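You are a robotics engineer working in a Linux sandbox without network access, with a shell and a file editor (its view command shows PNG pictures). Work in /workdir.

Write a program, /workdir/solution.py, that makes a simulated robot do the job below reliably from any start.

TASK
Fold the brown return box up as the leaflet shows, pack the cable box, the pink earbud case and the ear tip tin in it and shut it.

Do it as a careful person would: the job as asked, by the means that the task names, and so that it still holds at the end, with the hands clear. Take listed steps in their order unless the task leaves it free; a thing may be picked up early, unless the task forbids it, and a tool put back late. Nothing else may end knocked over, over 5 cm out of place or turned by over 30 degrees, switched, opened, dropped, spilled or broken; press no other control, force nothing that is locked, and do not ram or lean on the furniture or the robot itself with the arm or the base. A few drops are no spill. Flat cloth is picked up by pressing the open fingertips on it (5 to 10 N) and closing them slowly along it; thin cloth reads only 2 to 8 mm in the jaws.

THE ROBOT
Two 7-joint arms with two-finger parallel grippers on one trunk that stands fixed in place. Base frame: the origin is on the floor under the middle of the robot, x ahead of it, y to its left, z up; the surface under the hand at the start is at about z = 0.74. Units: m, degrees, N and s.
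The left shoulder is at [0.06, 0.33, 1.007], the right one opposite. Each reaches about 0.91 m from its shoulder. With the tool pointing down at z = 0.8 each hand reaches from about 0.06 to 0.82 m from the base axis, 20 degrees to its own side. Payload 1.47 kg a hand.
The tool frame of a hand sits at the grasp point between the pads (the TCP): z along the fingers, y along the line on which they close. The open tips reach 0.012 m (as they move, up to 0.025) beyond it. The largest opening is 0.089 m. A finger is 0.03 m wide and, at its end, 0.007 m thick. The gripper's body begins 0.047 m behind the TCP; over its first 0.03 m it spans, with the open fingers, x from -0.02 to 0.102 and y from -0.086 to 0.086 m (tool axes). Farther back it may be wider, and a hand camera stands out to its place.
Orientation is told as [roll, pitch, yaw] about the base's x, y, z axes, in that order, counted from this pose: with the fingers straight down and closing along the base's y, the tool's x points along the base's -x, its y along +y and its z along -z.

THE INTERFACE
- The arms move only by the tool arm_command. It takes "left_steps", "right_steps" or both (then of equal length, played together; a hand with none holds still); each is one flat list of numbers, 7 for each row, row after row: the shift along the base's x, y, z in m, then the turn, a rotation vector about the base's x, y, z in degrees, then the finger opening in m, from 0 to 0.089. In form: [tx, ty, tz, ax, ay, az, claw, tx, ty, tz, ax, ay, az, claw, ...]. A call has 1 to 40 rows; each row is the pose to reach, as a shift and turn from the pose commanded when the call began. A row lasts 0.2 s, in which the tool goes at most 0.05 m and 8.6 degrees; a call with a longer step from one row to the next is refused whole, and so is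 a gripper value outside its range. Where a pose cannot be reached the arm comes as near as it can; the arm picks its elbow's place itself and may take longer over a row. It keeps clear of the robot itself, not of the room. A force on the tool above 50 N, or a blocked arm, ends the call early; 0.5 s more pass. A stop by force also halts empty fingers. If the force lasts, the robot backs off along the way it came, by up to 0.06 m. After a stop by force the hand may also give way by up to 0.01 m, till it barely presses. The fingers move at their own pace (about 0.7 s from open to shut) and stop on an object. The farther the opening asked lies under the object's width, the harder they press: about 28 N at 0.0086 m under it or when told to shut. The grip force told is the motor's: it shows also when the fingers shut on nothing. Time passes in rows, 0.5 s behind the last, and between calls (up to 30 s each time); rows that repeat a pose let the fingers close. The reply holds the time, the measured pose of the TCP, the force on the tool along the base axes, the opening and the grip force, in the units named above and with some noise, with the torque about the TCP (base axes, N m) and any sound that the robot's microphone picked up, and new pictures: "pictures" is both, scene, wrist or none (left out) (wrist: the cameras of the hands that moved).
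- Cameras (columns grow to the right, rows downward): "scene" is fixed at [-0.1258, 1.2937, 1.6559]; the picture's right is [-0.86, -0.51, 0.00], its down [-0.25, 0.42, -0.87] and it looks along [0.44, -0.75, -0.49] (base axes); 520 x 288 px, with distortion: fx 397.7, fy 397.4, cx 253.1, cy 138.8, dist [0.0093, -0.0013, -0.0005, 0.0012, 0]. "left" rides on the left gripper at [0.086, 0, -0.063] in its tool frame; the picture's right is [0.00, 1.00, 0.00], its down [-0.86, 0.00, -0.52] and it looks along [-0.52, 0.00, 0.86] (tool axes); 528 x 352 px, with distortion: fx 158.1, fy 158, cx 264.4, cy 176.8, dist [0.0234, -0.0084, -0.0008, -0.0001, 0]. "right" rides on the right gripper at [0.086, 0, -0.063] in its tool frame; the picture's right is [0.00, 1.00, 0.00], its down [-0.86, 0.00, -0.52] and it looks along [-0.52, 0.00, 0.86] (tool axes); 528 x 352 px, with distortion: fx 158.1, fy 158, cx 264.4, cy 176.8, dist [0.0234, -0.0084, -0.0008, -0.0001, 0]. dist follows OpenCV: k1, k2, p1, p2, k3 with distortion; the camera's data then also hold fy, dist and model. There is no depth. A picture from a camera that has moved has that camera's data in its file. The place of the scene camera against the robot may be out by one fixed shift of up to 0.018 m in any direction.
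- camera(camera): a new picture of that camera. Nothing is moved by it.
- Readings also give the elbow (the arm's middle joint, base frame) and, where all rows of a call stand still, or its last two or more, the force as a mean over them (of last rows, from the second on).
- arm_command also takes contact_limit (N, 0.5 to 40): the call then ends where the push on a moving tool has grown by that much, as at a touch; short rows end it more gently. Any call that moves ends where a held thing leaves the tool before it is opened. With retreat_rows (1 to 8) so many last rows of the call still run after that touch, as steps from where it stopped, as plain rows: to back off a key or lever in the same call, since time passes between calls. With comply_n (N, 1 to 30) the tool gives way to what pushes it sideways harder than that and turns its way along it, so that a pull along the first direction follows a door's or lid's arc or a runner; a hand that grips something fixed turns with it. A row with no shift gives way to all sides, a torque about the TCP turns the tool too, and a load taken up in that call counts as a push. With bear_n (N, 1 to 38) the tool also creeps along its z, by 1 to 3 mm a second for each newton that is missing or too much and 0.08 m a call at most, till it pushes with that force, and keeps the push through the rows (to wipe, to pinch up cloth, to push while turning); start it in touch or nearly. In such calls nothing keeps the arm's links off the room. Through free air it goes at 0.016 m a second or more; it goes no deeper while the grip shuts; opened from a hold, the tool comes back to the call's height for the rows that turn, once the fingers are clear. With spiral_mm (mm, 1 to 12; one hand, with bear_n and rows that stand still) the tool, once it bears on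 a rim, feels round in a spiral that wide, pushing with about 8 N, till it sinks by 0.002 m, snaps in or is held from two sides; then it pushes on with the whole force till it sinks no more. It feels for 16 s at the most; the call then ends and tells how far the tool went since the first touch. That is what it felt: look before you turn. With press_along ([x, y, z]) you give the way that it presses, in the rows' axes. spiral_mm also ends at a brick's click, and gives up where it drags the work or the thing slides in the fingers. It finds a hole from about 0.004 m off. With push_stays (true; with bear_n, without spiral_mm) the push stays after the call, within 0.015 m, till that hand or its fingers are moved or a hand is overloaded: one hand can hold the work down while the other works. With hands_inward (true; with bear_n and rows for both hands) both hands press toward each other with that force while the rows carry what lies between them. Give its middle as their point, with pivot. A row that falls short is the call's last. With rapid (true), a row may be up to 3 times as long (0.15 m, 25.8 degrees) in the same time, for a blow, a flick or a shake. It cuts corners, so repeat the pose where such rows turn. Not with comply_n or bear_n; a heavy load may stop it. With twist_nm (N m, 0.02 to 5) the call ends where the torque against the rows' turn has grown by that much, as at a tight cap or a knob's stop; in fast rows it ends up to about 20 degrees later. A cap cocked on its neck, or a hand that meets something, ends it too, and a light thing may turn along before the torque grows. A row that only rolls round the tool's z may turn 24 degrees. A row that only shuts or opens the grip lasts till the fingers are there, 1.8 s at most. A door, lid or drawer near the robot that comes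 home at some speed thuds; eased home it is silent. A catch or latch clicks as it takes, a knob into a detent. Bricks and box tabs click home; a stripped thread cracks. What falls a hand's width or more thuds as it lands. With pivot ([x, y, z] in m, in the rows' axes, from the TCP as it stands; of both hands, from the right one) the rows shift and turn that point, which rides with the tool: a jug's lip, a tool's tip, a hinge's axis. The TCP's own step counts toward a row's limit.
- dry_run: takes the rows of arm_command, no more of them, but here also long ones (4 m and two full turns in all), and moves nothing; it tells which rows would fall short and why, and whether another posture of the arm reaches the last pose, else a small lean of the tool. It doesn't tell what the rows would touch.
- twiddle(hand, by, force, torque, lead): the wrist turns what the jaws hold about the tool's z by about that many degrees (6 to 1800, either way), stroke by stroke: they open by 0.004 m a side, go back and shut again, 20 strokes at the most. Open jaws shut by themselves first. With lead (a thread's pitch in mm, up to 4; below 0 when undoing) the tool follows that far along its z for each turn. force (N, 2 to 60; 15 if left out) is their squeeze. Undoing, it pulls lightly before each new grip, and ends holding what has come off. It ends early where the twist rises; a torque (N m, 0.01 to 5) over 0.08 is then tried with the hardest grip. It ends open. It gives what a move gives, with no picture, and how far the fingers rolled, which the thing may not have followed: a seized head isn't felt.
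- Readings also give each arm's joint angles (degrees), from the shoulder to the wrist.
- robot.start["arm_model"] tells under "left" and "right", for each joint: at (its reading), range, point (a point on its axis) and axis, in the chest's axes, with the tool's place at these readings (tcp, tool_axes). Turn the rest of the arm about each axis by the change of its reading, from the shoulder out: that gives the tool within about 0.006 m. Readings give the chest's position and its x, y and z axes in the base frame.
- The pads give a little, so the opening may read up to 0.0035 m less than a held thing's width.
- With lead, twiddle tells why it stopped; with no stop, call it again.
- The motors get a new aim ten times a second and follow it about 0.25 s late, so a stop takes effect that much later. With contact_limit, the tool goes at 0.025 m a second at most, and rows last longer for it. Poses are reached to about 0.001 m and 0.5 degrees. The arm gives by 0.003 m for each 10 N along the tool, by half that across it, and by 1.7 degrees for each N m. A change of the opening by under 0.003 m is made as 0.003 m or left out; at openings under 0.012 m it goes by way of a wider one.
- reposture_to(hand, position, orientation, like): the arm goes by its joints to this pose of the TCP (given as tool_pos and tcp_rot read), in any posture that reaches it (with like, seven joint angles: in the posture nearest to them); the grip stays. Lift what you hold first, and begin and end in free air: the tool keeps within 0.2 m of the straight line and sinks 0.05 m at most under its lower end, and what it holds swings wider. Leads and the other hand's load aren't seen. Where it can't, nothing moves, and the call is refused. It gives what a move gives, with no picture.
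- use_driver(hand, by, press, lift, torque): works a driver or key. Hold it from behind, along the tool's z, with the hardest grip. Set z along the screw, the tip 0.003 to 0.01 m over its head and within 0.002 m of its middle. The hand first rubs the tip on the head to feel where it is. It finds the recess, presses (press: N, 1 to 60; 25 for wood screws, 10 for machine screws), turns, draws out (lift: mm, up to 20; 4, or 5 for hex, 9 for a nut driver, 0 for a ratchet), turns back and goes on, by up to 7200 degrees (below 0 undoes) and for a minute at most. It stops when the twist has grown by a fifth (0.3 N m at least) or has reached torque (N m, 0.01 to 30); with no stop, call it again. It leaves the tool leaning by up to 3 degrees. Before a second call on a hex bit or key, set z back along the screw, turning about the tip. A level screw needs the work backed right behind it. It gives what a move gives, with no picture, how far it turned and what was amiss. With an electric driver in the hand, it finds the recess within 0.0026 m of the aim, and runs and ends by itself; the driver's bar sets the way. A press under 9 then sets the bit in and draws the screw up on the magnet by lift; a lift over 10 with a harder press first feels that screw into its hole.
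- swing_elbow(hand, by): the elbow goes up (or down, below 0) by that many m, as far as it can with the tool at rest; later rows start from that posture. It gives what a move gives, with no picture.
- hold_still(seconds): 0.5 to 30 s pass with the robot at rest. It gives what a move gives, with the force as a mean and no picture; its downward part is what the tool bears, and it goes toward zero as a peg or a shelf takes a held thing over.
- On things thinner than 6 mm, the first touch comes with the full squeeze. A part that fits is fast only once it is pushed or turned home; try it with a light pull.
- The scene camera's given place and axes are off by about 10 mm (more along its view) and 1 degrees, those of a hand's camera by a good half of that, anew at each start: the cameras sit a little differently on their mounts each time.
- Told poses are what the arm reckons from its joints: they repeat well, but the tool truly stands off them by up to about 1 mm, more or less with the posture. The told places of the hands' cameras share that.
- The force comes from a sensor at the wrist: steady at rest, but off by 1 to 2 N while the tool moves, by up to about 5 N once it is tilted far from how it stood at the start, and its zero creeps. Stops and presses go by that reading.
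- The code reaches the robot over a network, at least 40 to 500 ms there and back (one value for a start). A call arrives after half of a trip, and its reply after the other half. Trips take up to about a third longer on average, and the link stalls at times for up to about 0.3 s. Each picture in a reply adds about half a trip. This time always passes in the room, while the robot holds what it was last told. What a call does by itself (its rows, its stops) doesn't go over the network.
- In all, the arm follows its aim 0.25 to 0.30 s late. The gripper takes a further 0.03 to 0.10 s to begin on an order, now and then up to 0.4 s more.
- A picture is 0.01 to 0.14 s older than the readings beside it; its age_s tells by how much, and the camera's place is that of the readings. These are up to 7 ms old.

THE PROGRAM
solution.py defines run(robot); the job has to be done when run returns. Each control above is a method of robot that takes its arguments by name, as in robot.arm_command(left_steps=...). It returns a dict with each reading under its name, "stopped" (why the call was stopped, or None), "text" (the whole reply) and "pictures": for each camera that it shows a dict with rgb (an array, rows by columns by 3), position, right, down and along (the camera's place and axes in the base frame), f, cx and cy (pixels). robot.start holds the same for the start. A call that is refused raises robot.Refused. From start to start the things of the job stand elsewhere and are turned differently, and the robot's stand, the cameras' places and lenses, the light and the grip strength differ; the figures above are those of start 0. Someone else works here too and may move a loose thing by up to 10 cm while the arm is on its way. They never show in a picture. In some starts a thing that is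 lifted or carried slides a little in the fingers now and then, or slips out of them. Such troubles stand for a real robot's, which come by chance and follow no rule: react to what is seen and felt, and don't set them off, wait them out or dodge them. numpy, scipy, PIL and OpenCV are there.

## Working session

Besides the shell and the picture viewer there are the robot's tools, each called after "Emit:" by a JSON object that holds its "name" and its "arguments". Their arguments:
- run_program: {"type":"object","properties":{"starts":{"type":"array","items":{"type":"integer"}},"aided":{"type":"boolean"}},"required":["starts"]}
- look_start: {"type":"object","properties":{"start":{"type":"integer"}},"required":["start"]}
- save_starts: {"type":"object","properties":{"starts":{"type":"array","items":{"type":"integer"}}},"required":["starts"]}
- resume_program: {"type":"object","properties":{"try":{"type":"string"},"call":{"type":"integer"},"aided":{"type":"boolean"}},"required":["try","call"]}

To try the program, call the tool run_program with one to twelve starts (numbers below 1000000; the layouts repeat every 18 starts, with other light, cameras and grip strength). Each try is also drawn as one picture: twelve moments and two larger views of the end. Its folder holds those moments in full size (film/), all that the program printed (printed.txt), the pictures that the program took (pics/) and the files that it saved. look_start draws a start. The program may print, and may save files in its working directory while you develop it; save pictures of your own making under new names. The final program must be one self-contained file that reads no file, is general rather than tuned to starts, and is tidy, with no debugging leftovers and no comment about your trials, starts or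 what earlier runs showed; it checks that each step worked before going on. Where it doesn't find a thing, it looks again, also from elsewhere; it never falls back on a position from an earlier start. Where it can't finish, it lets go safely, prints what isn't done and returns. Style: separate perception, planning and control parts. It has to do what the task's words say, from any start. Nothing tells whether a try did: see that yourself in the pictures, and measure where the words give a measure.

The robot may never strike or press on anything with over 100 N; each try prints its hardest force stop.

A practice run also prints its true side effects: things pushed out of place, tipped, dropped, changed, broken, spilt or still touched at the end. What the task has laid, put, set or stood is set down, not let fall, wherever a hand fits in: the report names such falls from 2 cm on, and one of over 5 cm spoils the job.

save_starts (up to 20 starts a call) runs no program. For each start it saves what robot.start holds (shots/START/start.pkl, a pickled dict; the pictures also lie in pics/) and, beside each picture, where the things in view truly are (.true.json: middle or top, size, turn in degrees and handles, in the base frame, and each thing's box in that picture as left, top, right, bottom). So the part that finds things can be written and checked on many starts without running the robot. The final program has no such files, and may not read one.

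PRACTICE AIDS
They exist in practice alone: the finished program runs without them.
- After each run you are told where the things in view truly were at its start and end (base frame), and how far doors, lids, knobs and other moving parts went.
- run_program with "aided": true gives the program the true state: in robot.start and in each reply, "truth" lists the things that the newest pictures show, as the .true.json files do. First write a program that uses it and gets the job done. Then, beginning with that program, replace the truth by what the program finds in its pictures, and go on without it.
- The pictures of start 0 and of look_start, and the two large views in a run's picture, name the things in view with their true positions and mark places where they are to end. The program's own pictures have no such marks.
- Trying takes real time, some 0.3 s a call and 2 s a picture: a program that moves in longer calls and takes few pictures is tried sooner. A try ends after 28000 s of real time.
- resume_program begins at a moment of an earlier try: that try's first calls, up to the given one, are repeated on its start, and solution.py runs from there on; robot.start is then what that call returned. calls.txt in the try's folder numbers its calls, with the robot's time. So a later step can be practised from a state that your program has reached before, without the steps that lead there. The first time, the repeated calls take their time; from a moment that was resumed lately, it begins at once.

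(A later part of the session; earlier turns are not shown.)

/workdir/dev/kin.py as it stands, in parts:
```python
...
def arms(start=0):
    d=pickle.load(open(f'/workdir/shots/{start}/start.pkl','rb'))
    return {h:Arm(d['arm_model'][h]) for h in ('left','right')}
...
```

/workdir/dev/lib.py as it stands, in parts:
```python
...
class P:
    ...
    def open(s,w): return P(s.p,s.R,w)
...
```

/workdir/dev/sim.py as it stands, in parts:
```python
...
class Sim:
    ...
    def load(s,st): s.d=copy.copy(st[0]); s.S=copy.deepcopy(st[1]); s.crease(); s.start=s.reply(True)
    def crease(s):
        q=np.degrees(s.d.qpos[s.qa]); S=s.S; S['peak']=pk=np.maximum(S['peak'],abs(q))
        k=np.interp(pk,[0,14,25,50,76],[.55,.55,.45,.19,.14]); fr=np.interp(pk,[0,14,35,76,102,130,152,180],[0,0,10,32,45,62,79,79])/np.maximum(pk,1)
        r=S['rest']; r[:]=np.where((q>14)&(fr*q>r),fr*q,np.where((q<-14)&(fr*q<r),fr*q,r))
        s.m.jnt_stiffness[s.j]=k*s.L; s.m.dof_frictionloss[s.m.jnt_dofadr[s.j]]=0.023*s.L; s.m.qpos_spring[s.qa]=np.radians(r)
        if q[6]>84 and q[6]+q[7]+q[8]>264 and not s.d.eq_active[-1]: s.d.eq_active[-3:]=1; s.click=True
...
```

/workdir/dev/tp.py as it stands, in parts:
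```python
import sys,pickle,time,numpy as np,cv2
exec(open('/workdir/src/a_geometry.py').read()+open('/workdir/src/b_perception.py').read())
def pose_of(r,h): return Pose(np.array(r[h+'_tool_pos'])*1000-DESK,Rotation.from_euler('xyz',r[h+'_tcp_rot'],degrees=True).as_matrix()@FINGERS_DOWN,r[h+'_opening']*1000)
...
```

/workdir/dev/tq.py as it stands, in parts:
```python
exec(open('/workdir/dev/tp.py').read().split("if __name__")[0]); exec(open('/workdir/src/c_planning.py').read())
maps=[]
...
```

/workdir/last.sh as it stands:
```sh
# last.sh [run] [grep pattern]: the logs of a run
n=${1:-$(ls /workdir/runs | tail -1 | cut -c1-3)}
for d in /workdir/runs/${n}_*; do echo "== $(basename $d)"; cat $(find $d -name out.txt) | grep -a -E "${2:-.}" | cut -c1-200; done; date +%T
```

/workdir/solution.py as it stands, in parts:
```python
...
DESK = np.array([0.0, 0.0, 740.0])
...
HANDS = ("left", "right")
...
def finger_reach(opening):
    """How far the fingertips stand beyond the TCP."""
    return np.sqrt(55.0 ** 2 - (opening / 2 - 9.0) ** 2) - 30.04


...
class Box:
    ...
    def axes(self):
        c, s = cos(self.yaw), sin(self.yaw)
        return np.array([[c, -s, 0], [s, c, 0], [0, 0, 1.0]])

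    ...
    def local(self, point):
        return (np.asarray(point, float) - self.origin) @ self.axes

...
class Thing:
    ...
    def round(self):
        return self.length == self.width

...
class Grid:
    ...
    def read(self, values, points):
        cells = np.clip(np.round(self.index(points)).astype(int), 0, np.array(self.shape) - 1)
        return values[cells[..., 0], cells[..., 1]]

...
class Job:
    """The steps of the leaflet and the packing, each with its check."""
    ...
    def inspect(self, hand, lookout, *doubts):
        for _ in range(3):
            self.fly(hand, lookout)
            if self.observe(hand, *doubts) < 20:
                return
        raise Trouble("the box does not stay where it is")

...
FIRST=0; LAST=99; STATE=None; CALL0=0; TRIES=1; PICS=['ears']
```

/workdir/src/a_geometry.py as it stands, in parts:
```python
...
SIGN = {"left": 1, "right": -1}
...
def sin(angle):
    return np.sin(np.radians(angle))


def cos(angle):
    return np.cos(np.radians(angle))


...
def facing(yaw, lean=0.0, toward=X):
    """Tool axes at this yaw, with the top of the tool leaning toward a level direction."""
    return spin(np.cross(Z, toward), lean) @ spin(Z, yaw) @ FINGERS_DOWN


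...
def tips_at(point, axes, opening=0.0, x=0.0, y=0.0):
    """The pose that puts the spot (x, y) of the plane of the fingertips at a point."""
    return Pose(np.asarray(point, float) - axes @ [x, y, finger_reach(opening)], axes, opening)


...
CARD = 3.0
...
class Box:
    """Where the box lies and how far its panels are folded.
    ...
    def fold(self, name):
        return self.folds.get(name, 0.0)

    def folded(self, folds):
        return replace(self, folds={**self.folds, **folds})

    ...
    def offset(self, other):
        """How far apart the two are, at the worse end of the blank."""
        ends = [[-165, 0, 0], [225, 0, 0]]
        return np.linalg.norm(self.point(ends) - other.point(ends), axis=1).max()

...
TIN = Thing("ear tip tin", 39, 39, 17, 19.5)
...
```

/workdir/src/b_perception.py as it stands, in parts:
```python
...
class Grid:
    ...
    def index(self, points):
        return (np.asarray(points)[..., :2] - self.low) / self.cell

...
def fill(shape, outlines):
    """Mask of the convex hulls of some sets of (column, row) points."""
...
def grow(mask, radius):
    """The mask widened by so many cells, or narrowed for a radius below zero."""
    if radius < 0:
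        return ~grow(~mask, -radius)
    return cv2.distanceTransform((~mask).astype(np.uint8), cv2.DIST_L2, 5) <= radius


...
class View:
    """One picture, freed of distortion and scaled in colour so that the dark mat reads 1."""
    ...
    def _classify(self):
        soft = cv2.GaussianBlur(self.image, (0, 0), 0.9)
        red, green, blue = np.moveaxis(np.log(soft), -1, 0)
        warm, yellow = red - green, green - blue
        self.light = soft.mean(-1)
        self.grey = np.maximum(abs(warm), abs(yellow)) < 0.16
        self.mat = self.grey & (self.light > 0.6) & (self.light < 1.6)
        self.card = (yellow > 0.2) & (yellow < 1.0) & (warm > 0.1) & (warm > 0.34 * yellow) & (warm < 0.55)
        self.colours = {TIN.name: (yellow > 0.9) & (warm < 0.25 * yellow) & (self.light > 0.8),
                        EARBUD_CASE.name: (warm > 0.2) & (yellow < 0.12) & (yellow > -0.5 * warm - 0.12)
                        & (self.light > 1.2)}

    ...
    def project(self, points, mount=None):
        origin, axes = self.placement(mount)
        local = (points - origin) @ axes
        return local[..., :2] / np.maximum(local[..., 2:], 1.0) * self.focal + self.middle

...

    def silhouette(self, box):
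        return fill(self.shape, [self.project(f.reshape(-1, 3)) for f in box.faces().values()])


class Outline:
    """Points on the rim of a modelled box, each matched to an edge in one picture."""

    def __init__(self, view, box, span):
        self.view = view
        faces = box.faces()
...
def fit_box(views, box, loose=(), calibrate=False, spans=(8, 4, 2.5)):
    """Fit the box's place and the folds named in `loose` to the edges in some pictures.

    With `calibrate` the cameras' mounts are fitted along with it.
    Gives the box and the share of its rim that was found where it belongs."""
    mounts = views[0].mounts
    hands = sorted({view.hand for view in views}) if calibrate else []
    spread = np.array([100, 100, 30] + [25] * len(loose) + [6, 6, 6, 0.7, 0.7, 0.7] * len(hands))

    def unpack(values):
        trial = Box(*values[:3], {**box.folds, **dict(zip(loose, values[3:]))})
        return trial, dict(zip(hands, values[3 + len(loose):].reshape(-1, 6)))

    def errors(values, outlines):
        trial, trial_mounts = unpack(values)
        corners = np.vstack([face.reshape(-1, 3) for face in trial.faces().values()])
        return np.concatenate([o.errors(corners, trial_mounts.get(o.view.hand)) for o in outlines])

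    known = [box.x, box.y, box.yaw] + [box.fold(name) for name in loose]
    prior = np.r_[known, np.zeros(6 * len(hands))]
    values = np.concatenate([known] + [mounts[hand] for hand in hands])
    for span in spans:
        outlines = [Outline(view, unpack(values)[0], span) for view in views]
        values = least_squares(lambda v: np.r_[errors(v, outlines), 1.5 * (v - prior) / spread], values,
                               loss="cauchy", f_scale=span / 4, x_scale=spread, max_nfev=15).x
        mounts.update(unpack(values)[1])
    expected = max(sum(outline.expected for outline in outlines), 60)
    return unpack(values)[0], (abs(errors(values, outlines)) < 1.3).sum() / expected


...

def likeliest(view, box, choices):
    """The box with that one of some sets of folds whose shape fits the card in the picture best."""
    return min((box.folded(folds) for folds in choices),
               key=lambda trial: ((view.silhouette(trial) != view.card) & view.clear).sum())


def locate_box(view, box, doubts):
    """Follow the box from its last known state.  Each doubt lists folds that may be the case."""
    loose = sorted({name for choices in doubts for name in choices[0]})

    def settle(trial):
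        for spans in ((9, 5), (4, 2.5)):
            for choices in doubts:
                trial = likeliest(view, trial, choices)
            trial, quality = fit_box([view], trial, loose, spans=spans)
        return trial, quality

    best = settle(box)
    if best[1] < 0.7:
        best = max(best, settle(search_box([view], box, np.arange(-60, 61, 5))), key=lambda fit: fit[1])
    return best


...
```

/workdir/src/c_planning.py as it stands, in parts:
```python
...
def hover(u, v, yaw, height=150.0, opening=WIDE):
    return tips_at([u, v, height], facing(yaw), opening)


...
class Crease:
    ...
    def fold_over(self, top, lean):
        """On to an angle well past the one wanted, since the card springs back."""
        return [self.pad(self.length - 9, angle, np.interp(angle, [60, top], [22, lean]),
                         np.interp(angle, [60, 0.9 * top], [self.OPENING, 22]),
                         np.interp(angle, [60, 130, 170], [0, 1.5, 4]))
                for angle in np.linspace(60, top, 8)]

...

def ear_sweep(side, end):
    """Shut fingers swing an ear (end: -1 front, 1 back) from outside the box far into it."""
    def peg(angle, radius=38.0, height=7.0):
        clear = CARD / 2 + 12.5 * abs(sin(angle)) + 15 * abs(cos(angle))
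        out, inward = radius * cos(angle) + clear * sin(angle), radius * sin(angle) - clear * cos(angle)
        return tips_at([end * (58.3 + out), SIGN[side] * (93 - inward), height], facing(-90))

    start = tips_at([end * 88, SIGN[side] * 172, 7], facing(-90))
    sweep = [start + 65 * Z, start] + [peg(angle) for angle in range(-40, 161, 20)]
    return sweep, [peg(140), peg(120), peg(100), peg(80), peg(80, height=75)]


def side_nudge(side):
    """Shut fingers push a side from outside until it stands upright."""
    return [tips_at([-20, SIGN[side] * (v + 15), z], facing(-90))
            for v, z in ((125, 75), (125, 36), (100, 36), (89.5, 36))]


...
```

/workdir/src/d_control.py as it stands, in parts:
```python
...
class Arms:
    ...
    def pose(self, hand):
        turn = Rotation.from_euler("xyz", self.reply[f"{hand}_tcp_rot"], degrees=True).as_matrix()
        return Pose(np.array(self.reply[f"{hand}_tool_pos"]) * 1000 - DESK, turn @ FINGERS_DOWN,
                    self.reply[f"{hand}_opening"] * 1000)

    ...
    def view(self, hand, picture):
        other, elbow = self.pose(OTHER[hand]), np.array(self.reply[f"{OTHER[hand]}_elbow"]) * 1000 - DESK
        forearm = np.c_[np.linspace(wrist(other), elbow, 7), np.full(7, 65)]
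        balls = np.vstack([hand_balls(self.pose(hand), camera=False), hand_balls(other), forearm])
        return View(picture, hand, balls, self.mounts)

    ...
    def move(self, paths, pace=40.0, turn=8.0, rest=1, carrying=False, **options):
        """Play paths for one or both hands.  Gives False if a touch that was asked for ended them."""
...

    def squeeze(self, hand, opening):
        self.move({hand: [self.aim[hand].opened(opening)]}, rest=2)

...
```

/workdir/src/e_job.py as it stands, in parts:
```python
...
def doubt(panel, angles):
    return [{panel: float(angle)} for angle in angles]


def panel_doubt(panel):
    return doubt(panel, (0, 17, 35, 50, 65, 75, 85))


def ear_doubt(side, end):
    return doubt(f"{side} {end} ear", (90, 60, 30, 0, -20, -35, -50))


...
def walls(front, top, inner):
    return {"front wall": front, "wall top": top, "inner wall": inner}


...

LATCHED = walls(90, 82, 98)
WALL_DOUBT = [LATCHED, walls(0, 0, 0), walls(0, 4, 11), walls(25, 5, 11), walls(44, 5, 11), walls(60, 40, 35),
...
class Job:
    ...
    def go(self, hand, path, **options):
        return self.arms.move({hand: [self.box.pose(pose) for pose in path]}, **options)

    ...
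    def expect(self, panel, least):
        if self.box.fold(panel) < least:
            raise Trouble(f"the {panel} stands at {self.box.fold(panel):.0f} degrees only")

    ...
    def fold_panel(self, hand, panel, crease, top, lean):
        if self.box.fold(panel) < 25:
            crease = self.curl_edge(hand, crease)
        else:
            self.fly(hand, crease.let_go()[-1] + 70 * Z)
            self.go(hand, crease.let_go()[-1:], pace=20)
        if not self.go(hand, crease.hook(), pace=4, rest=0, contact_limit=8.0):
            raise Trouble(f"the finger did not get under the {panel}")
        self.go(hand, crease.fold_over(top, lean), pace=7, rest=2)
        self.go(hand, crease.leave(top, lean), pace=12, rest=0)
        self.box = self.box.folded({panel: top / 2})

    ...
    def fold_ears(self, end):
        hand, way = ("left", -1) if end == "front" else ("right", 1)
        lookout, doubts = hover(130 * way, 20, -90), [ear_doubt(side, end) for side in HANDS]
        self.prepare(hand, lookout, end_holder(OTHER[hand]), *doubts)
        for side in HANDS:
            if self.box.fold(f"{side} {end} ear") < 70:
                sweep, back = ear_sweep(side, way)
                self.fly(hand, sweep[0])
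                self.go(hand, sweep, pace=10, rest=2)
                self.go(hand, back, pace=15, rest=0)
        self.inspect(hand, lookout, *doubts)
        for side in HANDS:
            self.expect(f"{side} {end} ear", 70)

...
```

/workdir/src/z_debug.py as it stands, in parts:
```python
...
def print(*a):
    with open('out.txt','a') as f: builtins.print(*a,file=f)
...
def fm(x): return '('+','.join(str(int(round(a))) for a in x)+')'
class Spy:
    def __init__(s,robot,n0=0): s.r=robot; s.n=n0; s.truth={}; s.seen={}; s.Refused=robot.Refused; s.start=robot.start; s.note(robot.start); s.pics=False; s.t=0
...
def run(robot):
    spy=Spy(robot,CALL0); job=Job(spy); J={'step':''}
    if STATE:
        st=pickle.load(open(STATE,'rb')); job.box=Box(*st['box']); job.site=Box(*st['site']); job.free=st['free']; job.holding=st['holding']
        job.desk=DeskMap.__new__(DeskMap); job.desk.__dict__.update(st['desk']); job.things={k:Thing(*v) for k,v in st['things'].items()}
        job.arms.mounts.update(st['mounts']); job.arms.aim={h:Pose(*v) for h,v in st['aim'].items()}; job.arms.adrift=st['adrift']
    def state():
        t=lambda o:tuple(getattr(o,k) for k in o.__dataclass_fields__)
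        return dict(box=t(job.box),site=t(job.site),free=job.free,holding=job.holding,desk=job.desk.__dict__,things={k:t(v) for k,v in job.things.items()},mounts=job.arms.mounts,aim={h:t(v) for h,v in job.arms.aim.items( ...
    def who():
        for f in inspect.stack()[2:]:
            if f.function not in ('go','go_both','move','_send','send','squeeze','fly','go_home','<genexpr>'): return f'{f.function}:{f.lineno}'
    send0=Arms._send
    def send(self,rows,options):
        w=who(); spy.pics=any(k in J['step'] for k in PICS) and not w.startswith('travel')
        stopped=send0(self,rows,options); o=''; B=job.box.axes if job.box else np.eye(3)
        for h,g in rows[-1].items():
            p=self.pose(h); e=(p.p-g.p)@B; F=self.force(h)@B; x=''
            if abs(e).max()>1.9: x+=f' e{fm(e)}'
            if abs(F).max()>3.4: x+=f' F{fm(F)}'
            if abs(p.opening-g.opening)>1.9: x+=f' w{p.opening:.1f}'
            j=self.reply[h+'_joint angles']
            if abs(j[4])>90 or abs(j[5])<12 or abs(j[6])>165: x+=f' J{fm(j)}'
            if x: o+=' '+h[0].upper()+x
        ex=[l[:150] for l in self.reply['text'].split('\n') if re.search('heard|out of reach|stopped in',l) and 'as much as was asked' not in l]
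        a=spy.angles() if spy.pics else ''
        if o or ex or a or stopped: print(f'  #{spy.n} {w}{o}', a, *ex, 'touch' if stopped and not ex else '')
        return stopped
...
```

```bash
cd /workdir; cat > build.py <<'E'
"build.py final | build.py [last=99 tries=4 pics=a,b fine=who]   (a resumed run finds its state file by itself)"
import sys
src=''.join(open(f'/workdir/src/{n}.py').read() for n in ('a_geometry','b_perception','c_planning','d_control','e_job'))
if sys.argv[1:]!=['final']:
    o=dict(a.split('=') for a in sys.argv[1:]); L=lambda k:[p for p in o.get(k,'').split(',') if p]
    src+=open('/workdir/src/z_debug.py').read()+f"\nLAST={o.get('last',99)}; TRIES={o.get('tries',4)}; PICS={L('pics')}; FINE={L('fine')}\n"
open('/workdir/solution.py','w').write(src); compile(src,'solution.py','exec')
E
python3 - <<'E'
import re
p='/workdir/src/z_debug.py'; s=open(p).read()
s=s.replace("""    spy=Spy(robot,CALL0); job=Job(spy); J={'step':''}
    if STATE:
        st=pickle.load(open(STATE,'rb')); job.box""","""    import glob
    st=None; FIRST=0
    if robot.start['time_s']>1:
        def dist(f):
            s=pickle.load(open(f,'rb')); return round(sum(np.linalg.norm(s['aim'][h][0]-(np.array(robot.start[h+'_tool_pos'])*1000-DESK)) for h in HANDS)/3+abs(s.get('t',robot.start['time_s']+1)-robot.start['time_s'])),-os.path.getmtime(f)
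        f=min(glob.glob('/workdir/runs/*/state_[0-9][0-9].pkl'),key=dist); st=pickle.load(open(f,'rb')); FIRST=int(f[-6:-4]); print('resumed',f[14:],dist(f)[0])
    spy=Spy(robot,st['call'] if st else 0); job=Job(spy); J={'step':''}
    if st:
        job.box""")
s=s.replace("adrift=job.arms.adrift,call=spy.n)","adrift=job.arms.adrift,call=spy.n,t=spy.t)")
s=s.replace("""        w=who(); spy.pics=""","""        w=who()
        if any(k in w for k in FINE) and len(rows)>3 and 'bear_n' not in options:
            for k in range(0,len(rows),3):
                stopped=send1(self,rows[k:k+3],options,w,True)
                if stopped: break
            return stopped
        return send1(self,rows,options,w)
    def send1(self,rows,options,w,fine=False):
        spy.pics=""")
s=s.replace("""            if abs(e).max()>1.9""","""            if fine: x+=f' at{fm(job.box.local(p.p+p.axes[:,2]*finger_reach(p.opening)))}'
            if abs(e).max()>1.9""")
s=s.replace("""    def who():
        for f in inspect.stack()[2:]:
            if f.function not in ('go','go_both','move','_send','send','squeeze','fly','go_home','<genexpr>'): return f'{f.function}:{f.lineno}'""","""    L0=Job.__init__.__code__.co_firstlineno-41
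    def who():
        for f in inspect.stack(0)[2:]:
            if f.function not in ('go','go_both','move','_send','send','squeeze','fly','go_home','<genexpr>'): return f'{f.function}:{f.lineno-L0}' if f.lineno>L0 else f.function""")
s=s.replace("""        if o or ex or a or stopped: print""","""        if not ex and not a and (w.startswith('set_down') or w.startswith('feel_desk') or w.startswith('carry_box') and 'F(' not in o and 'e(' not in o): return stopped
        if o or ex or a or stopped: print""")
open(p,'w').write(s)
E
python3 build.py tries=1 last=4 pics=ears fine=fold_ears
```

```text
(no output)
```

Emit:
{"name": "resume_program", "arguments": {"try": "041_start11", "call": 81, "aided": true}}

```text
start 11: the program ran to its end; ended at 222 s after 36 calls; force stops 1, the hardest at 55 N; side effects: return box is still touched; return box right back ear is still touched; picture: runs/042_start11/film.png
truly, at the start (base frame, m): brown return box middle [0.384, -0.099, 0.741], turned -98.0 degrees; cable box middle [0.27, -0.309, 0.749], turned -34.0 degrees; brown return box inside top [0.386, -0.099, 0.743], turned -98.0 degrees; pink earbud case middle [0.278, 0.164, 0.751], turned 30.0 degrees; ear tip tin middle [0.354, -0.307, 0.748], turned 15.0 degrees; brown return box left back ear middle [0.486, 0.004, 0.741], turned to 0.0 degrees (shut 90.0, open 0.0); brown return box left lid wing middle [0.569, -0.019, 0.741], turned to 0.0 degrees (shut 90.0, open 0.0); brown return box left side middle [0.401, 0.017, 0.741], turned to 0.0 degrees (shut 90.0, open 0.0); brown return box back wall middle [0.47, -0.111, 0.741], turned to -0.0 degrees (shut 90.0, open 0.0); brown return box lid middle [0.551, -0.123, 0.741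], turned to -0.0 degrees (shut 90.0, open 0.0); brown return box lid flap middle [0.627, -0.134, 0.741], turned to 0.0 degrees (shut 90.0, open 0.0); brown return box left front ear middle [0.314, 0.029, 0.741], turned to -0.0 degrees (shut 90.0, open 0.0); brown return box right lid wing middle [0.539, -0.227, 0.741], turned to 0.0 degrees (shut 90.0, open 0.0); brown return box front wall middle [0.298, -0.086, 0.741], turned to -0.0 degrees (shut 90.0, open 0.0); brown return box right back ear middle [0.453, -0.226, 0.741], turned to 0.0 degrees (shut 90.0, open 0.0); repaired phone middle [0.601, 0.252, 0.783], turned -90.0 degrees
truly, at the end (base frame, m): brown return box middle [0.478, 0.01, 0.741], turned -174.0 degrees; cable box middle [0.27, -0.309, 0.749], turned -34.0 degrees; brown return box inside top [0.479, 0.009, 0.743], turned -174.0 degrees; pink earbud case middle [0.278, 0.164, 0.751], turned 30.0 degrees; ear tip tin middle [0.363, -0.324, 0.748], turned 14.0 degrees; brown return box right back ear middle [0.416, -0.075, 0.766], turned to 43.9 degrees (shut 90.0, open 0.0); brown return box front wall middle [0.469, 0.097, 0.742], turned to 0.9 degrees (shut 90.0, open 0.0); brown return box wall top middle [0.466, 0.125, 0.742], turned to -0.0 degrees (shut 90.0, open 0.0); brown return box back wall middle [0.487, -0.076, 0.741], turned to 0.0 degrees (shut 90.0, open 0.0); brown return box right lid wing middle [0.391, -0.171, 0.742], turned to 0.6 degrees (shut 90.0, open 0.0); brown return box right side middle [0.389, 0.001, 0.767], turned to 92.7 degrees (shut 90.0, open 0.0); brown return box inner wall middle [0.464, 0.153, 0.743], turned to -0.0 degrees (shut 90.0, open 0.0); brown return box right front ear middle [0.367, 0.084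, 0.767], turned to -26.2 degrees (shut 90.0, open 0.0); brown return box left side middle [0.575, 0.02, 0.766], turned to 77.7 degrees (shut 90.0, open 0.0); brown return box lid middle [0.496, -0.157, 0.742], turned to 0.2 degrees (shut 90.0, open 0.0); brown return box left front ear middle [0.576, 0.106, 0.764], turned to -21.2 degrees (shut 90.0, open 0.0)
truly, parts that move: brown return box left back ear turns from 90 (shut) to 0 (open) degrees: 0 at the start, -40 to 156 on the way, 83.4 at the end; brown return box left lid wing turns from 90 (shut) to 0 (open) degrees: 0 at the start, 0 to 0.4 on the way, 0.4 at the end; brown return box left side turns from 90 (shut) to 0 (open) degrees: 0 at the start, 0 to 150.7 on the way, 77.7 at the end; brown return box back wall turns from 90 (shut) to 0 (open) degrees: -0 at the start, -8.1 to 0.2 on the way, 0 at the end; brown return box lid turns from 90 (shut) to 0 (open) degrees: -0 at the start, -0.1 to 5.8 on the way, 0.2 at the end; brown return box lid flap turns from 90 (shut) to 0 (open) degrees: 0 at the start, 0 to 0 on the way, -0 at the end; brown return box left front ear turns from 90 (shut) to 0 (open) degrees: -0 at the start, -40 to -0 on the way, -21.2 at the end; brown return box right lid wing turns from 90 (shut) to 0 (open) degrees: 0 at the start, 0 to 0.6 on the way, 0.6 at the end
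```

```bash
cd /workdir; ./last.sh 042 | cut -c1-150
```

```text
== 042_start11
resumed 041_start11/state_04.pkl 1
[4] fold the back ears in call 81 t=0 cpu=0 (463,-6,-90)
  #85 see R q0.91 mv2.7 err(-1,-1,0) lb=-21 rb=-25 | LS=77 RS=80 LF=-21 RF=-26 LB=-22 RB=-27
  #87 press L e(-2,-1,-4) F(3,0,31)  
  #89 see R q0.85 mv0.5 err(-1,-2,0) lb=-21 rb=-24 | 
  #91 fold_ears:303 R at(87,172,53)  
  #92 fold_ears:303 R at(88,172,26)  
  #93 fold_ears:303 R at(85,164,7)  
  #94 fold_ears:303 R at(77,141,7)  
  #95 fold_ears:303 R at(87,125,7) LS=78 LB=-10 
  #96 fold_ears:303 R at(99,105,7) LS=87 LB=12 
  #97 fold_ears:303 R at(102,87,8) e(1,2,1) F(1,5,0) LS=94 LB=31 
  #98 fold_ears:303 R at(90,65,7) e(2,1,0) F(3,4,2) LS=92 LB=65 
  #99 fold_ears:303 R at(70,54,8) e(3,1,1) F(5,3,4) LB=96 
  #100 fold_ears:303 R at(50,52,8) F(5,1,6) LB=128 
  #101 fold_ears:303 R at(30,60,6) LS=79 LB=155 
  #102 fold_ears:303 R at(30,61,7)  
  #103 fold_ears:304 R at(57,50,7) LB=117 
  #104 fold_ears:304 R at(81,58,20) LB=84 
  #105 fold_ears:304 R at(81,58,62)  
  #106 fold_ears:304 R at(82,59,74)  
  #108 fold_ears:303 R at(88,-172,53)  
  #109 fold_ears:303 R at(88,-172,25)  
  #110 fold_ears:303 R at(86,-164,7)  
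  #111 fold_ears:303 R at(77,-141,6)  
  #112 fold_ears:303 R at(88,-125,7) RB=-15 
  #113 fold_ears:303 R at(99,-104,6) RS=88 RB=7 
  #114 fold_ears:303 R at(102,-87,6) e(1,-2,-1) F(1,-5,3) RS=95 RB=28 
  #115 fold_ears:303 R at(96,-71,8) e(8,-6,1) F(18,-18,17) LS=81 RS=100 RB=38 FW=2 BW=-5 LID=4 
  #116 fold_ears:303 R at(87,-57,9) e(19,-4,2) F(39,-18,26) LS=83 RB=43 BW=-8 LID=6 
  #117 fold_ears:303 R at(86,-55,8) e(36,-4,1) LS=78 RS=92 BW=-0 LID=0 stopped in row 2 (right hand): the force on the tool passed its limit at 55 N (
fold the back ears in: stopped in row 2 (right hand): the force on the tool passed its limit at 55 N (the readings are from after the stop); the comma
FAILED fold the back ears in
11:54:40
```

```bash
cd /workdir; python3 - <<'E'
p='/workdir/src/c_planning.py'; s=open(p).read()
old=s[s.index('def ear_sweep'):s.index('def side_nudge')]
new='''def ear_sweep(side, end):
    """Shut fingers swing an ear (end: -1 front, 1 back) from outside the box far into it.

    They lean so that only their tips touch: a push higher up would tilt the side and jam the ear."""
    axes = facing(-90, 20, end * X)

    def peg(angle, radius=42.0):
        clear = CARD / 2 + 7 * abs(sin(angle)) + 15 * abs(cos(angle))
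        out, inward = radius * cos(angle) + clear * sin(angle), radius * sin(angle) - clear * cos(angle)
        return tips_at([end * (58.3 + out), SIGN[side] * (93 - inward), np.interp(angle, [60, 100], [9, 12])], axes)

    start = tips_at([end * 88, SIGN[side] * 172, 9], axes)
    sweep = [start + 65 * Z, start] + [peg(angle) for angle in range(-40, 161, 20)]
    return sweep, [peg(140), peg(120), peg(100), peg(80), peg(70), peg(70) + 65 * Z]


'''
s=s.replace(old,new); open(p,'w').write(s)
p='/workdir/src/b_perception.py'; s=open(p).read()
old=s[s.index('def likeliest'):s.index('def locate_box')]
new='''def likeliest(view, box, choices):
    """The box with that one of some sets of folds whose shape and edges fit the picture best."""
    def cost(trial):
        faces = trial.faces()
        rims = [view.project(faces[name].mean(0)) for name in choices[0] if name in faces]
        return ((view.silhouette(trial) != view.card) & view.clear).sum() - 4 * sum(map(view.edge_along, rims))

    return min((box.folded(folds) for folds in choices), key=cost)


'''
s=s.replace(old,new)
s=s.replace('''    def silhouette(self, box):
        return fill(self.shape, [self.project(f.reshape(-1, 3)) for f in box.faces().values()])
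''','''    def silhouette(self, box):
        return fill(self.shape, [self.project(f.reshape(-1, 3)) for f in box.faces().values()])

    def edge_along(self, corners):
        """Along a polygon: the pixels that lie on an edge within the card, less those that do not."""
        line = np.zeros(self.shape, np.uint8)
        cv2.polylines(line, [np.clip(corners, -4000, 4000).round().astype(np.int32)], True, 1)
        return (self.edges[(line > 0) & self.clear & ~grow(self.mat, 3)] - 0.4).sum()
''')
s=s.replace('''        self.colours = {TIN''','''        slope = np.hypot(*np.gradient(np.log(self.light)))
        self.edges = np.minimum(cv2.dilate(slope, np.ones((3, 3))) / 0.06, 1)
        self.colours = {TIN''')
open(p,'w').write(s)
E
cat > dev/tv.py <<'E'
"tv.py 'run glob' call... : replay locate_box on saved views with given doubts (python expr in D env var)"
import sys,pickle,glob,os
exec(''.join(open(f'/workdir/src/{n}.py').read() for n in ('a_geometry','b_perception','c_planning','d_control','e_job')))
SH={'left side':'LS','right side':'RS','left front ear':'LF','right front ear':'RF','left back ear':'LB','right back ear':'RB','front wall':'FW','wall top':'WT','inner wall':'IW','back wall':'BW','lid':'LID','left wing':'LW','right wing':'RW','flap':'FL','tipped':'TIP'}
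TN={'left wing':'left lid wing','right wing':'right lid wing','flap':'lid flap'}
def load(f):
    d=pickle.load(open(f,'rb')); return d,View(d['pic'],d['hand'],d['balls'],d['mounts']),Box(*d['box'])
def draw(v,b,sc=1.5):
    im=np.clip(v.image*70,0,255).astype(np.uint8)[...,::-1].copy(); im[~v.clear]//=2; im=cv2.resize(im,None,fx=sc,fy=sc,interpolation=cv2.INTER_CUBIC)
    for f in b.faces().values(): cv2.polylines(im,[np.clip((v.project(f[1])+.5)*sc-.5,-3000,3000).round().astype(np.int32)],True,(255,255,0),1)
    return im
if __name__=='__main__':
    ims=[]
    for f in sorted(sum((glob.glob('/workdir/runs/'+a) for a in sys.argv[2:]),[])):
        d,v,b=load(f); D=eval(sys.argv[1]); r,q=locate_box(v,b,D); L=sorted({n for c in D for n in c[0]}); T=d['truth']
        print(f[14:],f'q{q:.2f} mv{b.offset(r):.1f}',' '.join(f"{SH[n]}={r.fold(n):.0f}/{T.get('brown return box '+TN.get(n,n),{}).get('now',float('nan')):.0f}" for n in L)); ims.append(draw(v,r))
    ims=ims[:4]; ims+=[ims[0]*0]*(len(ims)%2); cv2.imwrite('/workdir/v/f.png',np.vstack([np.hstack(ims[i:i+2]) for i in range(0,len(ims),2)]))
E
python3 dev/tv.py "[ear_doubt(s,'back') for s in HANDS]" 041_start12/view_097* 041_start0/view_109* 041_start4/view_124* 041_start12/view_089* 041_start0/view_101* 041_start4/view_116* '041_start11/view_08[59]*'
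```

```text
041_start0/view_101_right.pkl q0.74 mv0.3 LB=-20/-18 RB=-18/-16
041_start0/view_109_right.pkl q0.73 mv0.8 LB=56/81 RB=90/82
041_start11/view_085_right.pkl q0.90 mv2.6 LB=-21/-22 RB=-24/-27
041_start11/view_089_right.pkl q0.86 mv0.5 LB=-21/-22 RB=-24/-27
041_start12/view_089_right.pkl q0.81 mv0.2 LB=-25/-26 RB=-15/-18
041_start12/view_097_right.pkl q0.80 mv0.3 LB=42/82 RB=88/83
041_start4/view_116_right.pkl q0.82 mv0.2 LB=-12/-11 RB=-29/-29
041_start4/view_124_right.pkl q0.74 mv0.3 LB=36/83 RB=88/83
```

```bash
cd /workdir; cat > /tmp/a.py <<'E'
import sys; sys.argv=['x']; exec(open('/workdir/dev/tv.py').read().split("if __name__")[0])
ims=[]
for f in ('041_start12/view_097_right.pkl','041_start4/view_124_right.pkl'):
    d,v,b=load('/workdir/runs/'+f)
    for a in (90,80,70,60,45,30,15,0):
        t=b.folded({'left back ear':a,'right back ear':85}); print(a,((v.silhouette(t)!=v.card)&v.clear).sum(),round(v.edge_along(v.project(t.faces()['left back ear'].mean(0))),1),end=' | ')
    print(b.folds)
    t=b.folded({'left back ear':82,'right back ear':85}); ims.append(np.hstack([draw(v,t,3)[100:700,150:900],cv2.cvtColor(cv2.resize((v.edges*255).astype(np.uint8),None,fx=3,fy=3),cv2.COLOR_GRAY2BGR)[100:700,150:900]]))
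cv2.imwrite('/workdir/v/f.png',np.vstack(ims))
E
python3 /tmp/a.py
```

```text
90 1533 21.1 | 80 1532 68.0 | 70 1532 49.3 | 60 1532 32.0 | 45 1533 22.5 | 30 1531 20.5 | 15 1529 22.7 | 0 1747 12.6 | {'right side': np.float64(77.58846080401828), 'right front ear': np.float64(-18.515417203937883), 'right back ear': np.float64(-15.459943696038149), 'left side': np.float64(81.56779611664052), 'left front ear': np.float64(-30.67800227443709), 'left back ear': np.float64(-24.62986558124835)}
90 1558 29.5 | 80 1558 81.5 | 70 1558 46.5 | 60 1558 29.1 | 45 1558 20.5 | 30 1551 19.7 | 15 1610 18.7 | 0 2144 15.4 | {'right side': np.float64(80.91023458775234), 'right front ear': np.float64(-30.03253896862669), 'right back ear': np.float64(-28.53422032858411), 'left side': np.float64(78.37475076363395), 'left front ear': np.float64(-14.237337464855193), 'left back ear': np.float64(-11.803277727845552)}
```

View /workdir/v/f.png

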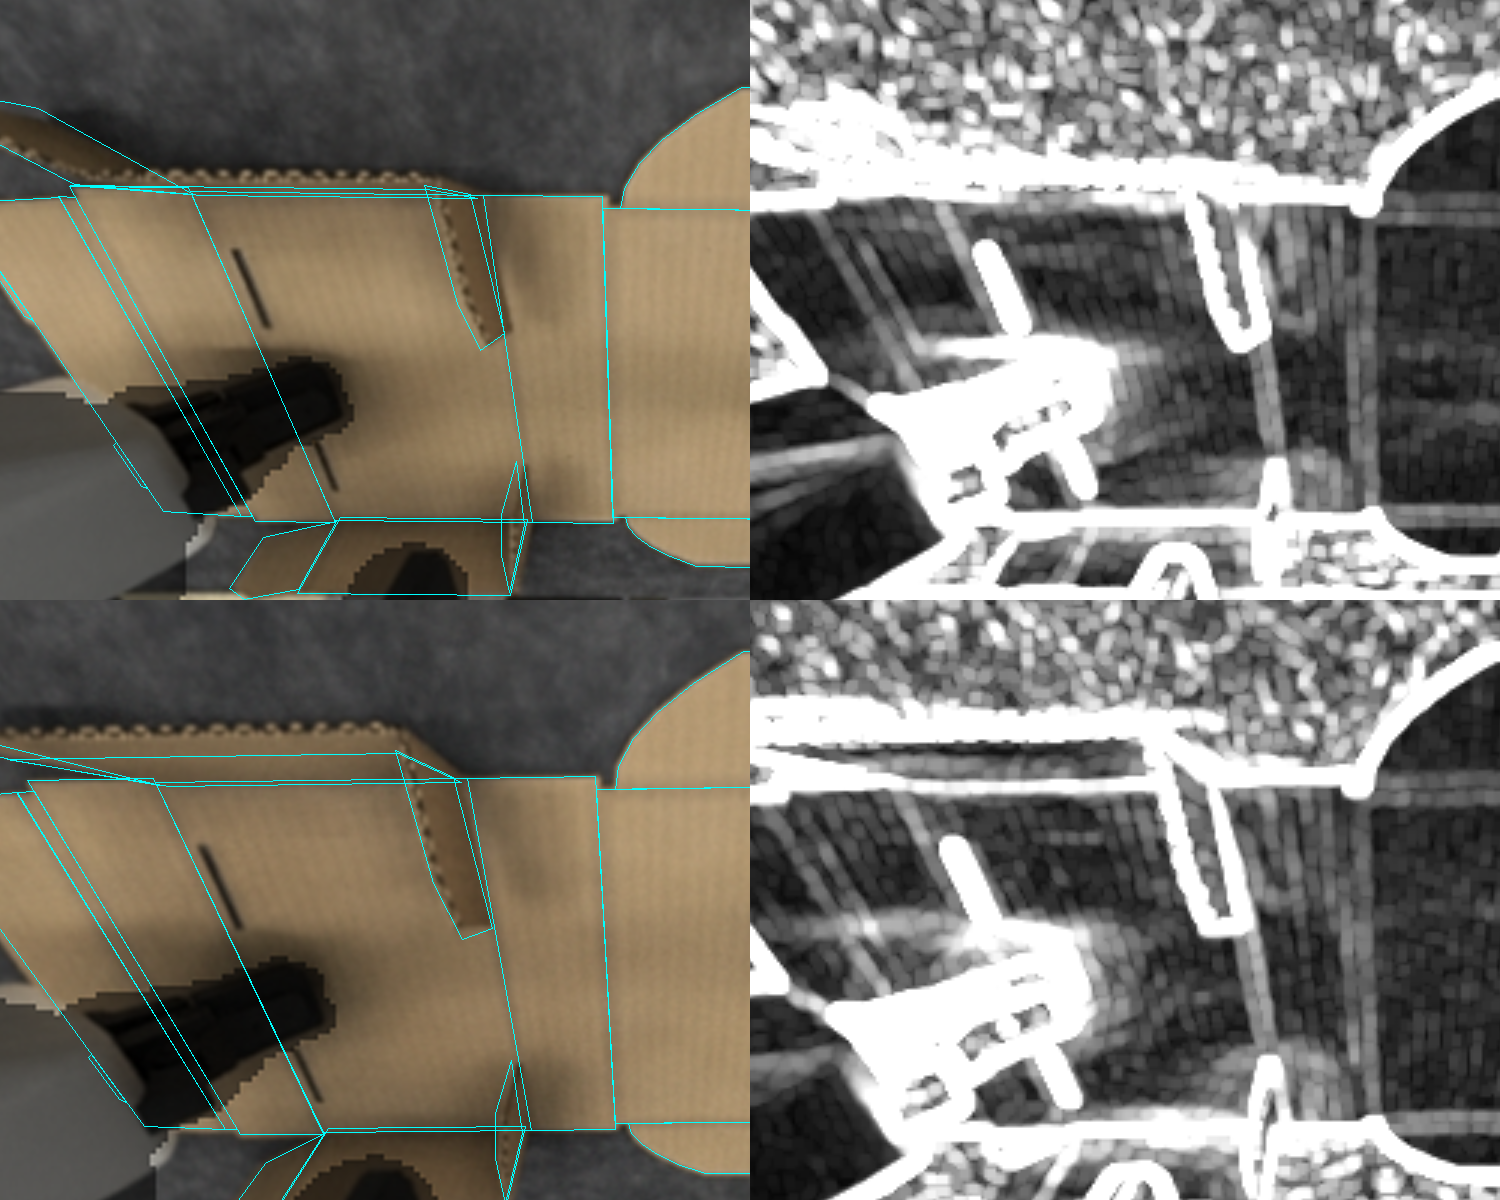

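```bash
cd /workdir; python3 - <<'E'
p='/workdir/src/b_perception.py'; s=open(p).read()
s=s.replace("return (self.edges[(line > 0) & self.clear & ~grow(self.mat, 3)] - 0.4).sum()","return self.edges[(line > 0) & self.clear].sum()")
s=s.replace("self.edges = np.minimum(cv2.dilate(slope, np.ones((3, 3))) / 0.06, 1)","self.edges = (np.minimum(cv2.dilate(slope, np.ones((3, 3))) / 0.06, 1) - 0.4) * ~grow(self.mat, 3)")
s=s.replace("[100, 100, 30] + [25] * len(loose)","[100, 100, 30] + [8] * len(loose)")
open(p,'w').write(s)
p='/workdir/src/e_job.py'; s=open(p).read()
s=s.replace('return doubt(f"{side} {end} ear", (90, 60, 30, 0, -20, -35, -50))','return doubt(f"{side} {end} ear", range(-45, 100, 9))')
s=s.replace("return doubt(panel, (0, 17, 35, 50, 65, 75, 85))","return doubt(panel, range(0, 95, 9))")
s=s.replace('''        lookout, doubts = hover(130 * way, 20, -90), [ear_doubt(side, end) for side in HANDS]
''','''        lookout = hover(130 * way, 20, -90)
        doubts = [ear_doubt(side, end) for side in HANDS] + UPRIGHT_DOUBTS
''')
s=s.replace('LATCHED = walls(90, 82, 98)','UPRIGHT_DOUBTS = [doubt(f"{side} side", (72, 80, 88)) for side in HANDS]\nLATCHED = walls(90, 82, 98)')
s=s.replace('''self.expect(f"{side} {end} ear", 70)''','''self.expect(f"{side} {end} ear", 65)''').replace('''{end} ear") < 70:''','''{end} ear") < 65:''')
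s=s.replace('''        self.go(hand, crease.fold_over(top, lean), pace=7, rest=2)
''','''        self.go(hand, crease.fold_over(top, lean), pace=7, rest=2)
        self.arms.make_up(hand, 0.5)
''')
open(p,'w').write(s)
p='/workdir/src/d_control.py'; s=open(p).read()
s=s.replace('''    def squeeze(self''','''    def make_up(self, hand, share):
        """Aim on by a share of what the arm has given under its load."""
        aim = self.aim[hand]
        self.move({hand: [aim + share * (aim.p - self.pose(hand).p)]}, pace=3)

    def squeeze(self''')
open(p,'w').write(s)
E
time python3 dev/tv.py "[ear_doubt(s,'back') for s in HANDS]+UPRIGHT_DOUBTS" 041_start12/view_097* 041_start0/view_109* 041_start4/view_124* 041_start12/view_089* 041_start0/view_101* 041_start4/view_116* '041_start11/view_08[59]*'
python3 dev/tv.py "side_doubts('right')" 041_start0/view_054* 041_start0/view_081* 041_start0/view_093* 041_start11/view_042* 041_start4/view_096*
python3 dev/tv.py "[panel_doubt('right side')]" 041_start11/view_026* 041_start11/view_030* 041_start12/view_030*; python3 dev/tv.py "[panel_doubt('left side')]" 041_start12/view_048* 041_start4/view_075*
```

```text
041_start0/view_101_right.pkl q0.82 mv0.5 LB=-18/-18 LS=78/76 RB=-18/-16 RS=77/76
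041_start0/view_109_right.pkl q0.83 mv0.8 LB=80/81 LS=74/74 RB=81/82 RS=75/73
041_start11/view_085_right.pkl q0.87 mv2.7 LB=-21/-22 LS=78/77 RB=-24/-27 RS=82/80
041_start11/view_089_right.pkl q0.88 mv0.3 LB=-21/-22 LS=78/78 RB=-25/-27 RS=82/80
041_start12/view_089_right.pkl q0.84 mv0.4 LB=-25/-26 LS=79/79 RB=-15/-18 RS=78/77
041_start12/view_097_right.pkl q0.85 mv0.6 LB=80/82 LS=79/79 RB=81/83 RS=78/76
041_start4/view_116_right.pkl q0.82 mv0.6 LB=-11/-11 LS=77/76 RB=-28/-29 RS=81/80
041_start4/view_124_right.pkl q0.75 mv0.5 LB=80/83 LS=72/72 RB=81/83 RS=80/80
041_start0/view_054_right.pkl q0.90 mv0.7 RB=-20/-16 RF=-19/-16 RS=85/76
041_start0/view_081_right.pkl q0.81 mv3.0 RB=-15/-16 RF=99/-16 RS=75/74
041_start0/view_093_right.pkl q0.85 mv2.0 RB=-16/-16 RF=-16/-15 RS=76/76
041_start11/view_042_right.pkl q0.88 mv2.8 RB=-28/-30 RF=-31/-30 RS=82/81
041_start4/view_096_right.pkl q0.89 mv8.1 RB=-28/-30 RF=-30/-28 RS=79/79
041_start11/view_026_right.pkl q0.86 mv4.2 RS=15/0
041_start11/view_030_right.pkl q0.87 mv0.7 RS=13/0
041_start12/view_030_right.pkl q0.99 mv0.3 RS=-2/0
041_start12/view_048_left.pkl q0.97 mv1.8 LS=8/0
041_start4/view_075_left.pkl q0.90 mv4.5 LS=6/0
real	0m6.814s
user	0m6.598s
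sys	0m0.452s
```

```bash
cd /workdir; python3 - <<'E'
p='/workdir/src/b_perception.py'; s=open(p).read()
s=s.replace("""        return ((view.silhouette(trial) != view.card) & view.clear).sum() - 4 * sum(map(view.edge_along, rims))
""","""        change = max(abs(trial.fold(name) - box.fold(name)) for name in choices[0])
        return ((view.silhouette(trial) != view.card) & view.clear).sum() - 4 * sum(map(view.edge_along, rims)) + change / 3
""")
open(p,'w').write(s)
E
python3 dev/tv.py "side_doubts('right')" 041_start0/view_081*; python3 dev/tv.py "[ear_doubt(s,'back') for s in HANDS]+UPRIGHT_DOUBTS" 041_start12/view_097* 041_start0/view_109* 041_start4/view_124*
python3 dev/flow.py 0 4 11 12; python3 build.py tries=1 pics=ears,wall,wing,flap,pack,shut
```

```text
041_start0/view_081_right.pkl q0.79 mv3.1 RB=-15/-16 RF=-18/-16 RS=75/74
041_start0/view_109_right.pkl q0.83 mv0.8 LB=80/81 LS=74/74 RB=81/82 RS=75/73
041_start12/view_097_right.pkl q0.85 mv0.6 LB=80/82 LS=79/79 RB=81/83 RS=78/76
041_start4/view_124_right.pkl q0.75 mv0.5 LB=80/83 LS=72/72 RB=81/83 RS=80/80
0 239 613; 4 250 645; 11 220 573; 12 229 588; 
raise the right side     gap -23 4  max 669 (4, 'l')  min 264 (4, 'r') x 292 4
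raise the left side      gap 7 4  max 670 (4, 'l')  min 272 (4, 'r') x 254 4
lay the box crosswise    gap 48 11  max 670 (0, 'r')  min 242 (11, 'r') x 242 11
fold the back ears in    gap 54 4  max 660 (0, 'r')  min 288 (4, 'r') x 293 4
fold the front ears in   gap 54 11  max 651 (0, 'l')  min 267 (4, 'l') x 293 4
raise the front wall     gap 14 4  max 676 (0, 'l')  min 395 (4, 'l') x 325 4
lock the inner wall      gap 26 4  max 594 (0, 'r')  min 405 (4, 'l') x 415 4
crease the back wall     gap 93 4  max 627 (0, 'r')  min 413 (4, 'r') x 465 4
fold the left wing       gap -4 4  max 686 (0, 'r')  min 408 (0, 'l') x 430 0
fold the right wing      gap -3 4  max 588 (0, 'r')  min 252 (4, 'r') x 252 4
fold the flap            gap -11 4  max 496 (0, 'r')  min 340 (4, 'r') x 355 4
raise the back wall      gap 33 4  max 636 (0, 'r')  min 408 (0, 'l') x 430 0
pack the cable box       gap 129 4  max 687 (0, 'r')  min 189 (4, 'r') x 245 4
pack the earbud case     gap 87 4  max 615 (0, 'r')  min 252 (4, 'l') x 278 11
pack the ear tip tin     gap 129 4  max 687 (0, 'r')  min 191 (12, 'r') x 245 12
shut the lid             gap 36 0  max 626 (0, 'l')  min 406 (4, 'l') x 430 0
```

Emit:
{"name": "resume_program", "arguments": {"try": "041_start11", "call": 81, "aided": true}}

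```text
start 11: the program ran to its end; ended at 358 s after 72 calls; force stops 0; side effects: return box is still touched; return box front is still touched; return box inner is still touched; picture: runs/043_start11/film.png
truly, at the start (base frame, m): brown return box middle [0.384, -0.099, 0.741], turned -98.0 degrees; cable box middle [0.27, -0.309, 0.749], turned -34.0 degrees; brown return box inside top [0.386, -0.099, 0.743], turned -98.0 degrees; pink earbud case middle [0.278, 0.164, 0.751], turned 30.0 degrees; ear tip tin middle [0.354, -0.307, 0.748], turned 15.0 degrees; brown return box left back ear middle [0.486, 0.004, 0.741], turned to 0.0 degrees (shut 90.0, open 0.0); brown return box left lid wing middle [0.569, -0.019, 0.741], turned to 0.0 degrees (shut 90.0, open 0.0); brown return box left side middle [0.401, 0.017, 0.741], turned to 0.0 degrees (shut 90.0, open 0.0); brown return box back wall middle [0.47, -0.111, 0.741], turned to -0.0 degrees (shut 90.0, open 0.0); brown return box lid middle [0.551, -0.123, 0.741], turned to -0.0 degrees (shut 90.0, open 0.0); brown return box lid flap middle [0.627, -0.134, 0.741], turned to 0.0 degrees (shut 90.0, open 0.0); brown return box left front ear middle [0.314, 0.029, 0.741], turned to -0.0 degrees (shut 90.0, open 0.0); brown return box right lid wing middle [0.539, -0.227, 0.741], turned to 0.0 degrees (shut 90.0, open 0.0); brown return box front wall middle [0.298, -0.086, 0.741], turned to -0.0 degrees (shut 90.0, open 0.0); brown return box right back ear middle [0.453, -0.226, 0.741], turned to 0.0 degrees (shut 90.0, open 0.0); repaired phone middle [0.601, 0.252, 0.783], turned -90.0 degrees
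truly, at the end (base frame, m): brown return box middle [0.464, -0.006, 0.741], turned -180.0 degrees; cable box middle [0.27, -0.309, 0.749], turned -34.0 degrees; brown return box inside top [0.464, -0.008, 0.743], turned -180.0 degrees; pink earbud case middle [0.278, 0.164, 0.751], turned 30.0 degrees; brown return box wall top middle [0.464, 0.061, 0.794], turned to 31.1 degrees (shut 90.0, open 0.0); brown return box front wall middle [0.464, 0.059, 0.766], turned to 82.5 degrees (shut 90.0, open 0.0); brown return box inner wall middle [0.464, 0.035, 0.794], turned to 74.0 degrees (shut 90.0, open 0.0); brown return box back wall middle [0.464, -0.093, 0.741], turned to 0.2 degrees (shut 90.0, open 0.0); brown return box right front ear middle [0.398, 0.053, 0.771], turned to 88.1 degrees (shut 90.0, open 0.0); brown return box left front ear middle [0.53, 0.053, 0.771], turned to 88.1 degrees (shut 90.0, open 0.0); brown return box right back ear middle [0.397, -0.068, 0.77], turned to 83.1 degrees (shut 90.0, open 0.0); brown return box left back ear middle [0.532, -0.068, 0.77], turned to 82.1 degrees (shut 90.0, open 0.0); brown return box right side middle [0.369, -0.006, 0.766], turned to 81.5 degrees (shut 90.0, open 0.0); brown return box left side middle [0.56, -0.006, 0.766], turned to 81.5 degrees (shut 90.0, open 0.0); brown return box lid middle [0.465, -0.174, 0.742], turned to -0.2 degrees (shut 90.0, open 0.0); brown return box right lid wing middle [0.359, -0.177, 0.742], turned to 0.0 degrees (shut 90.0, open 0.0)
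truly, parts that move: brown return box left back ear turns from 90 (shut) to 0 (open) degrees: 0 at the start, -21.5 to 157.8 on the way, 82.1 at the end; brown return box left lid wing turns from 90 (shut) to 0 (open) degrees: 0 at the start, 0 to 0.4 on the way, 0.4 at the end; brown return box left side turns from 90 (shut) to 0 (open) degrees: 0 at the start, 0 to 92 on the way, 81.5 at the end; brown return box back wall turns from 90 (shut) to 0 (open) degrees: -0 at the start, -0 to 0.2 on the way, 0.2 at the end; brown return box lid turns from 90 (shut) to 0 (open) degrees: -0 at the start, -0.2 to -0 on the way, -0.2 at the end; brown return box lid flap turns from 90 (shut) to 0 (open) degrees: 0 at the start, 0 to 0 on the way, -0 at the end; brown return box left front ear turns from 90 (shut) to 0 (open) degrees: -0 at the start, -21.3 to 153.5 on the way, 88.1 at the end; brown return box right lid wing turns from 90 (shut) to 0 (open) degrees: 0 at the start, 0 to 0.1 on the way, 0 at the end
```

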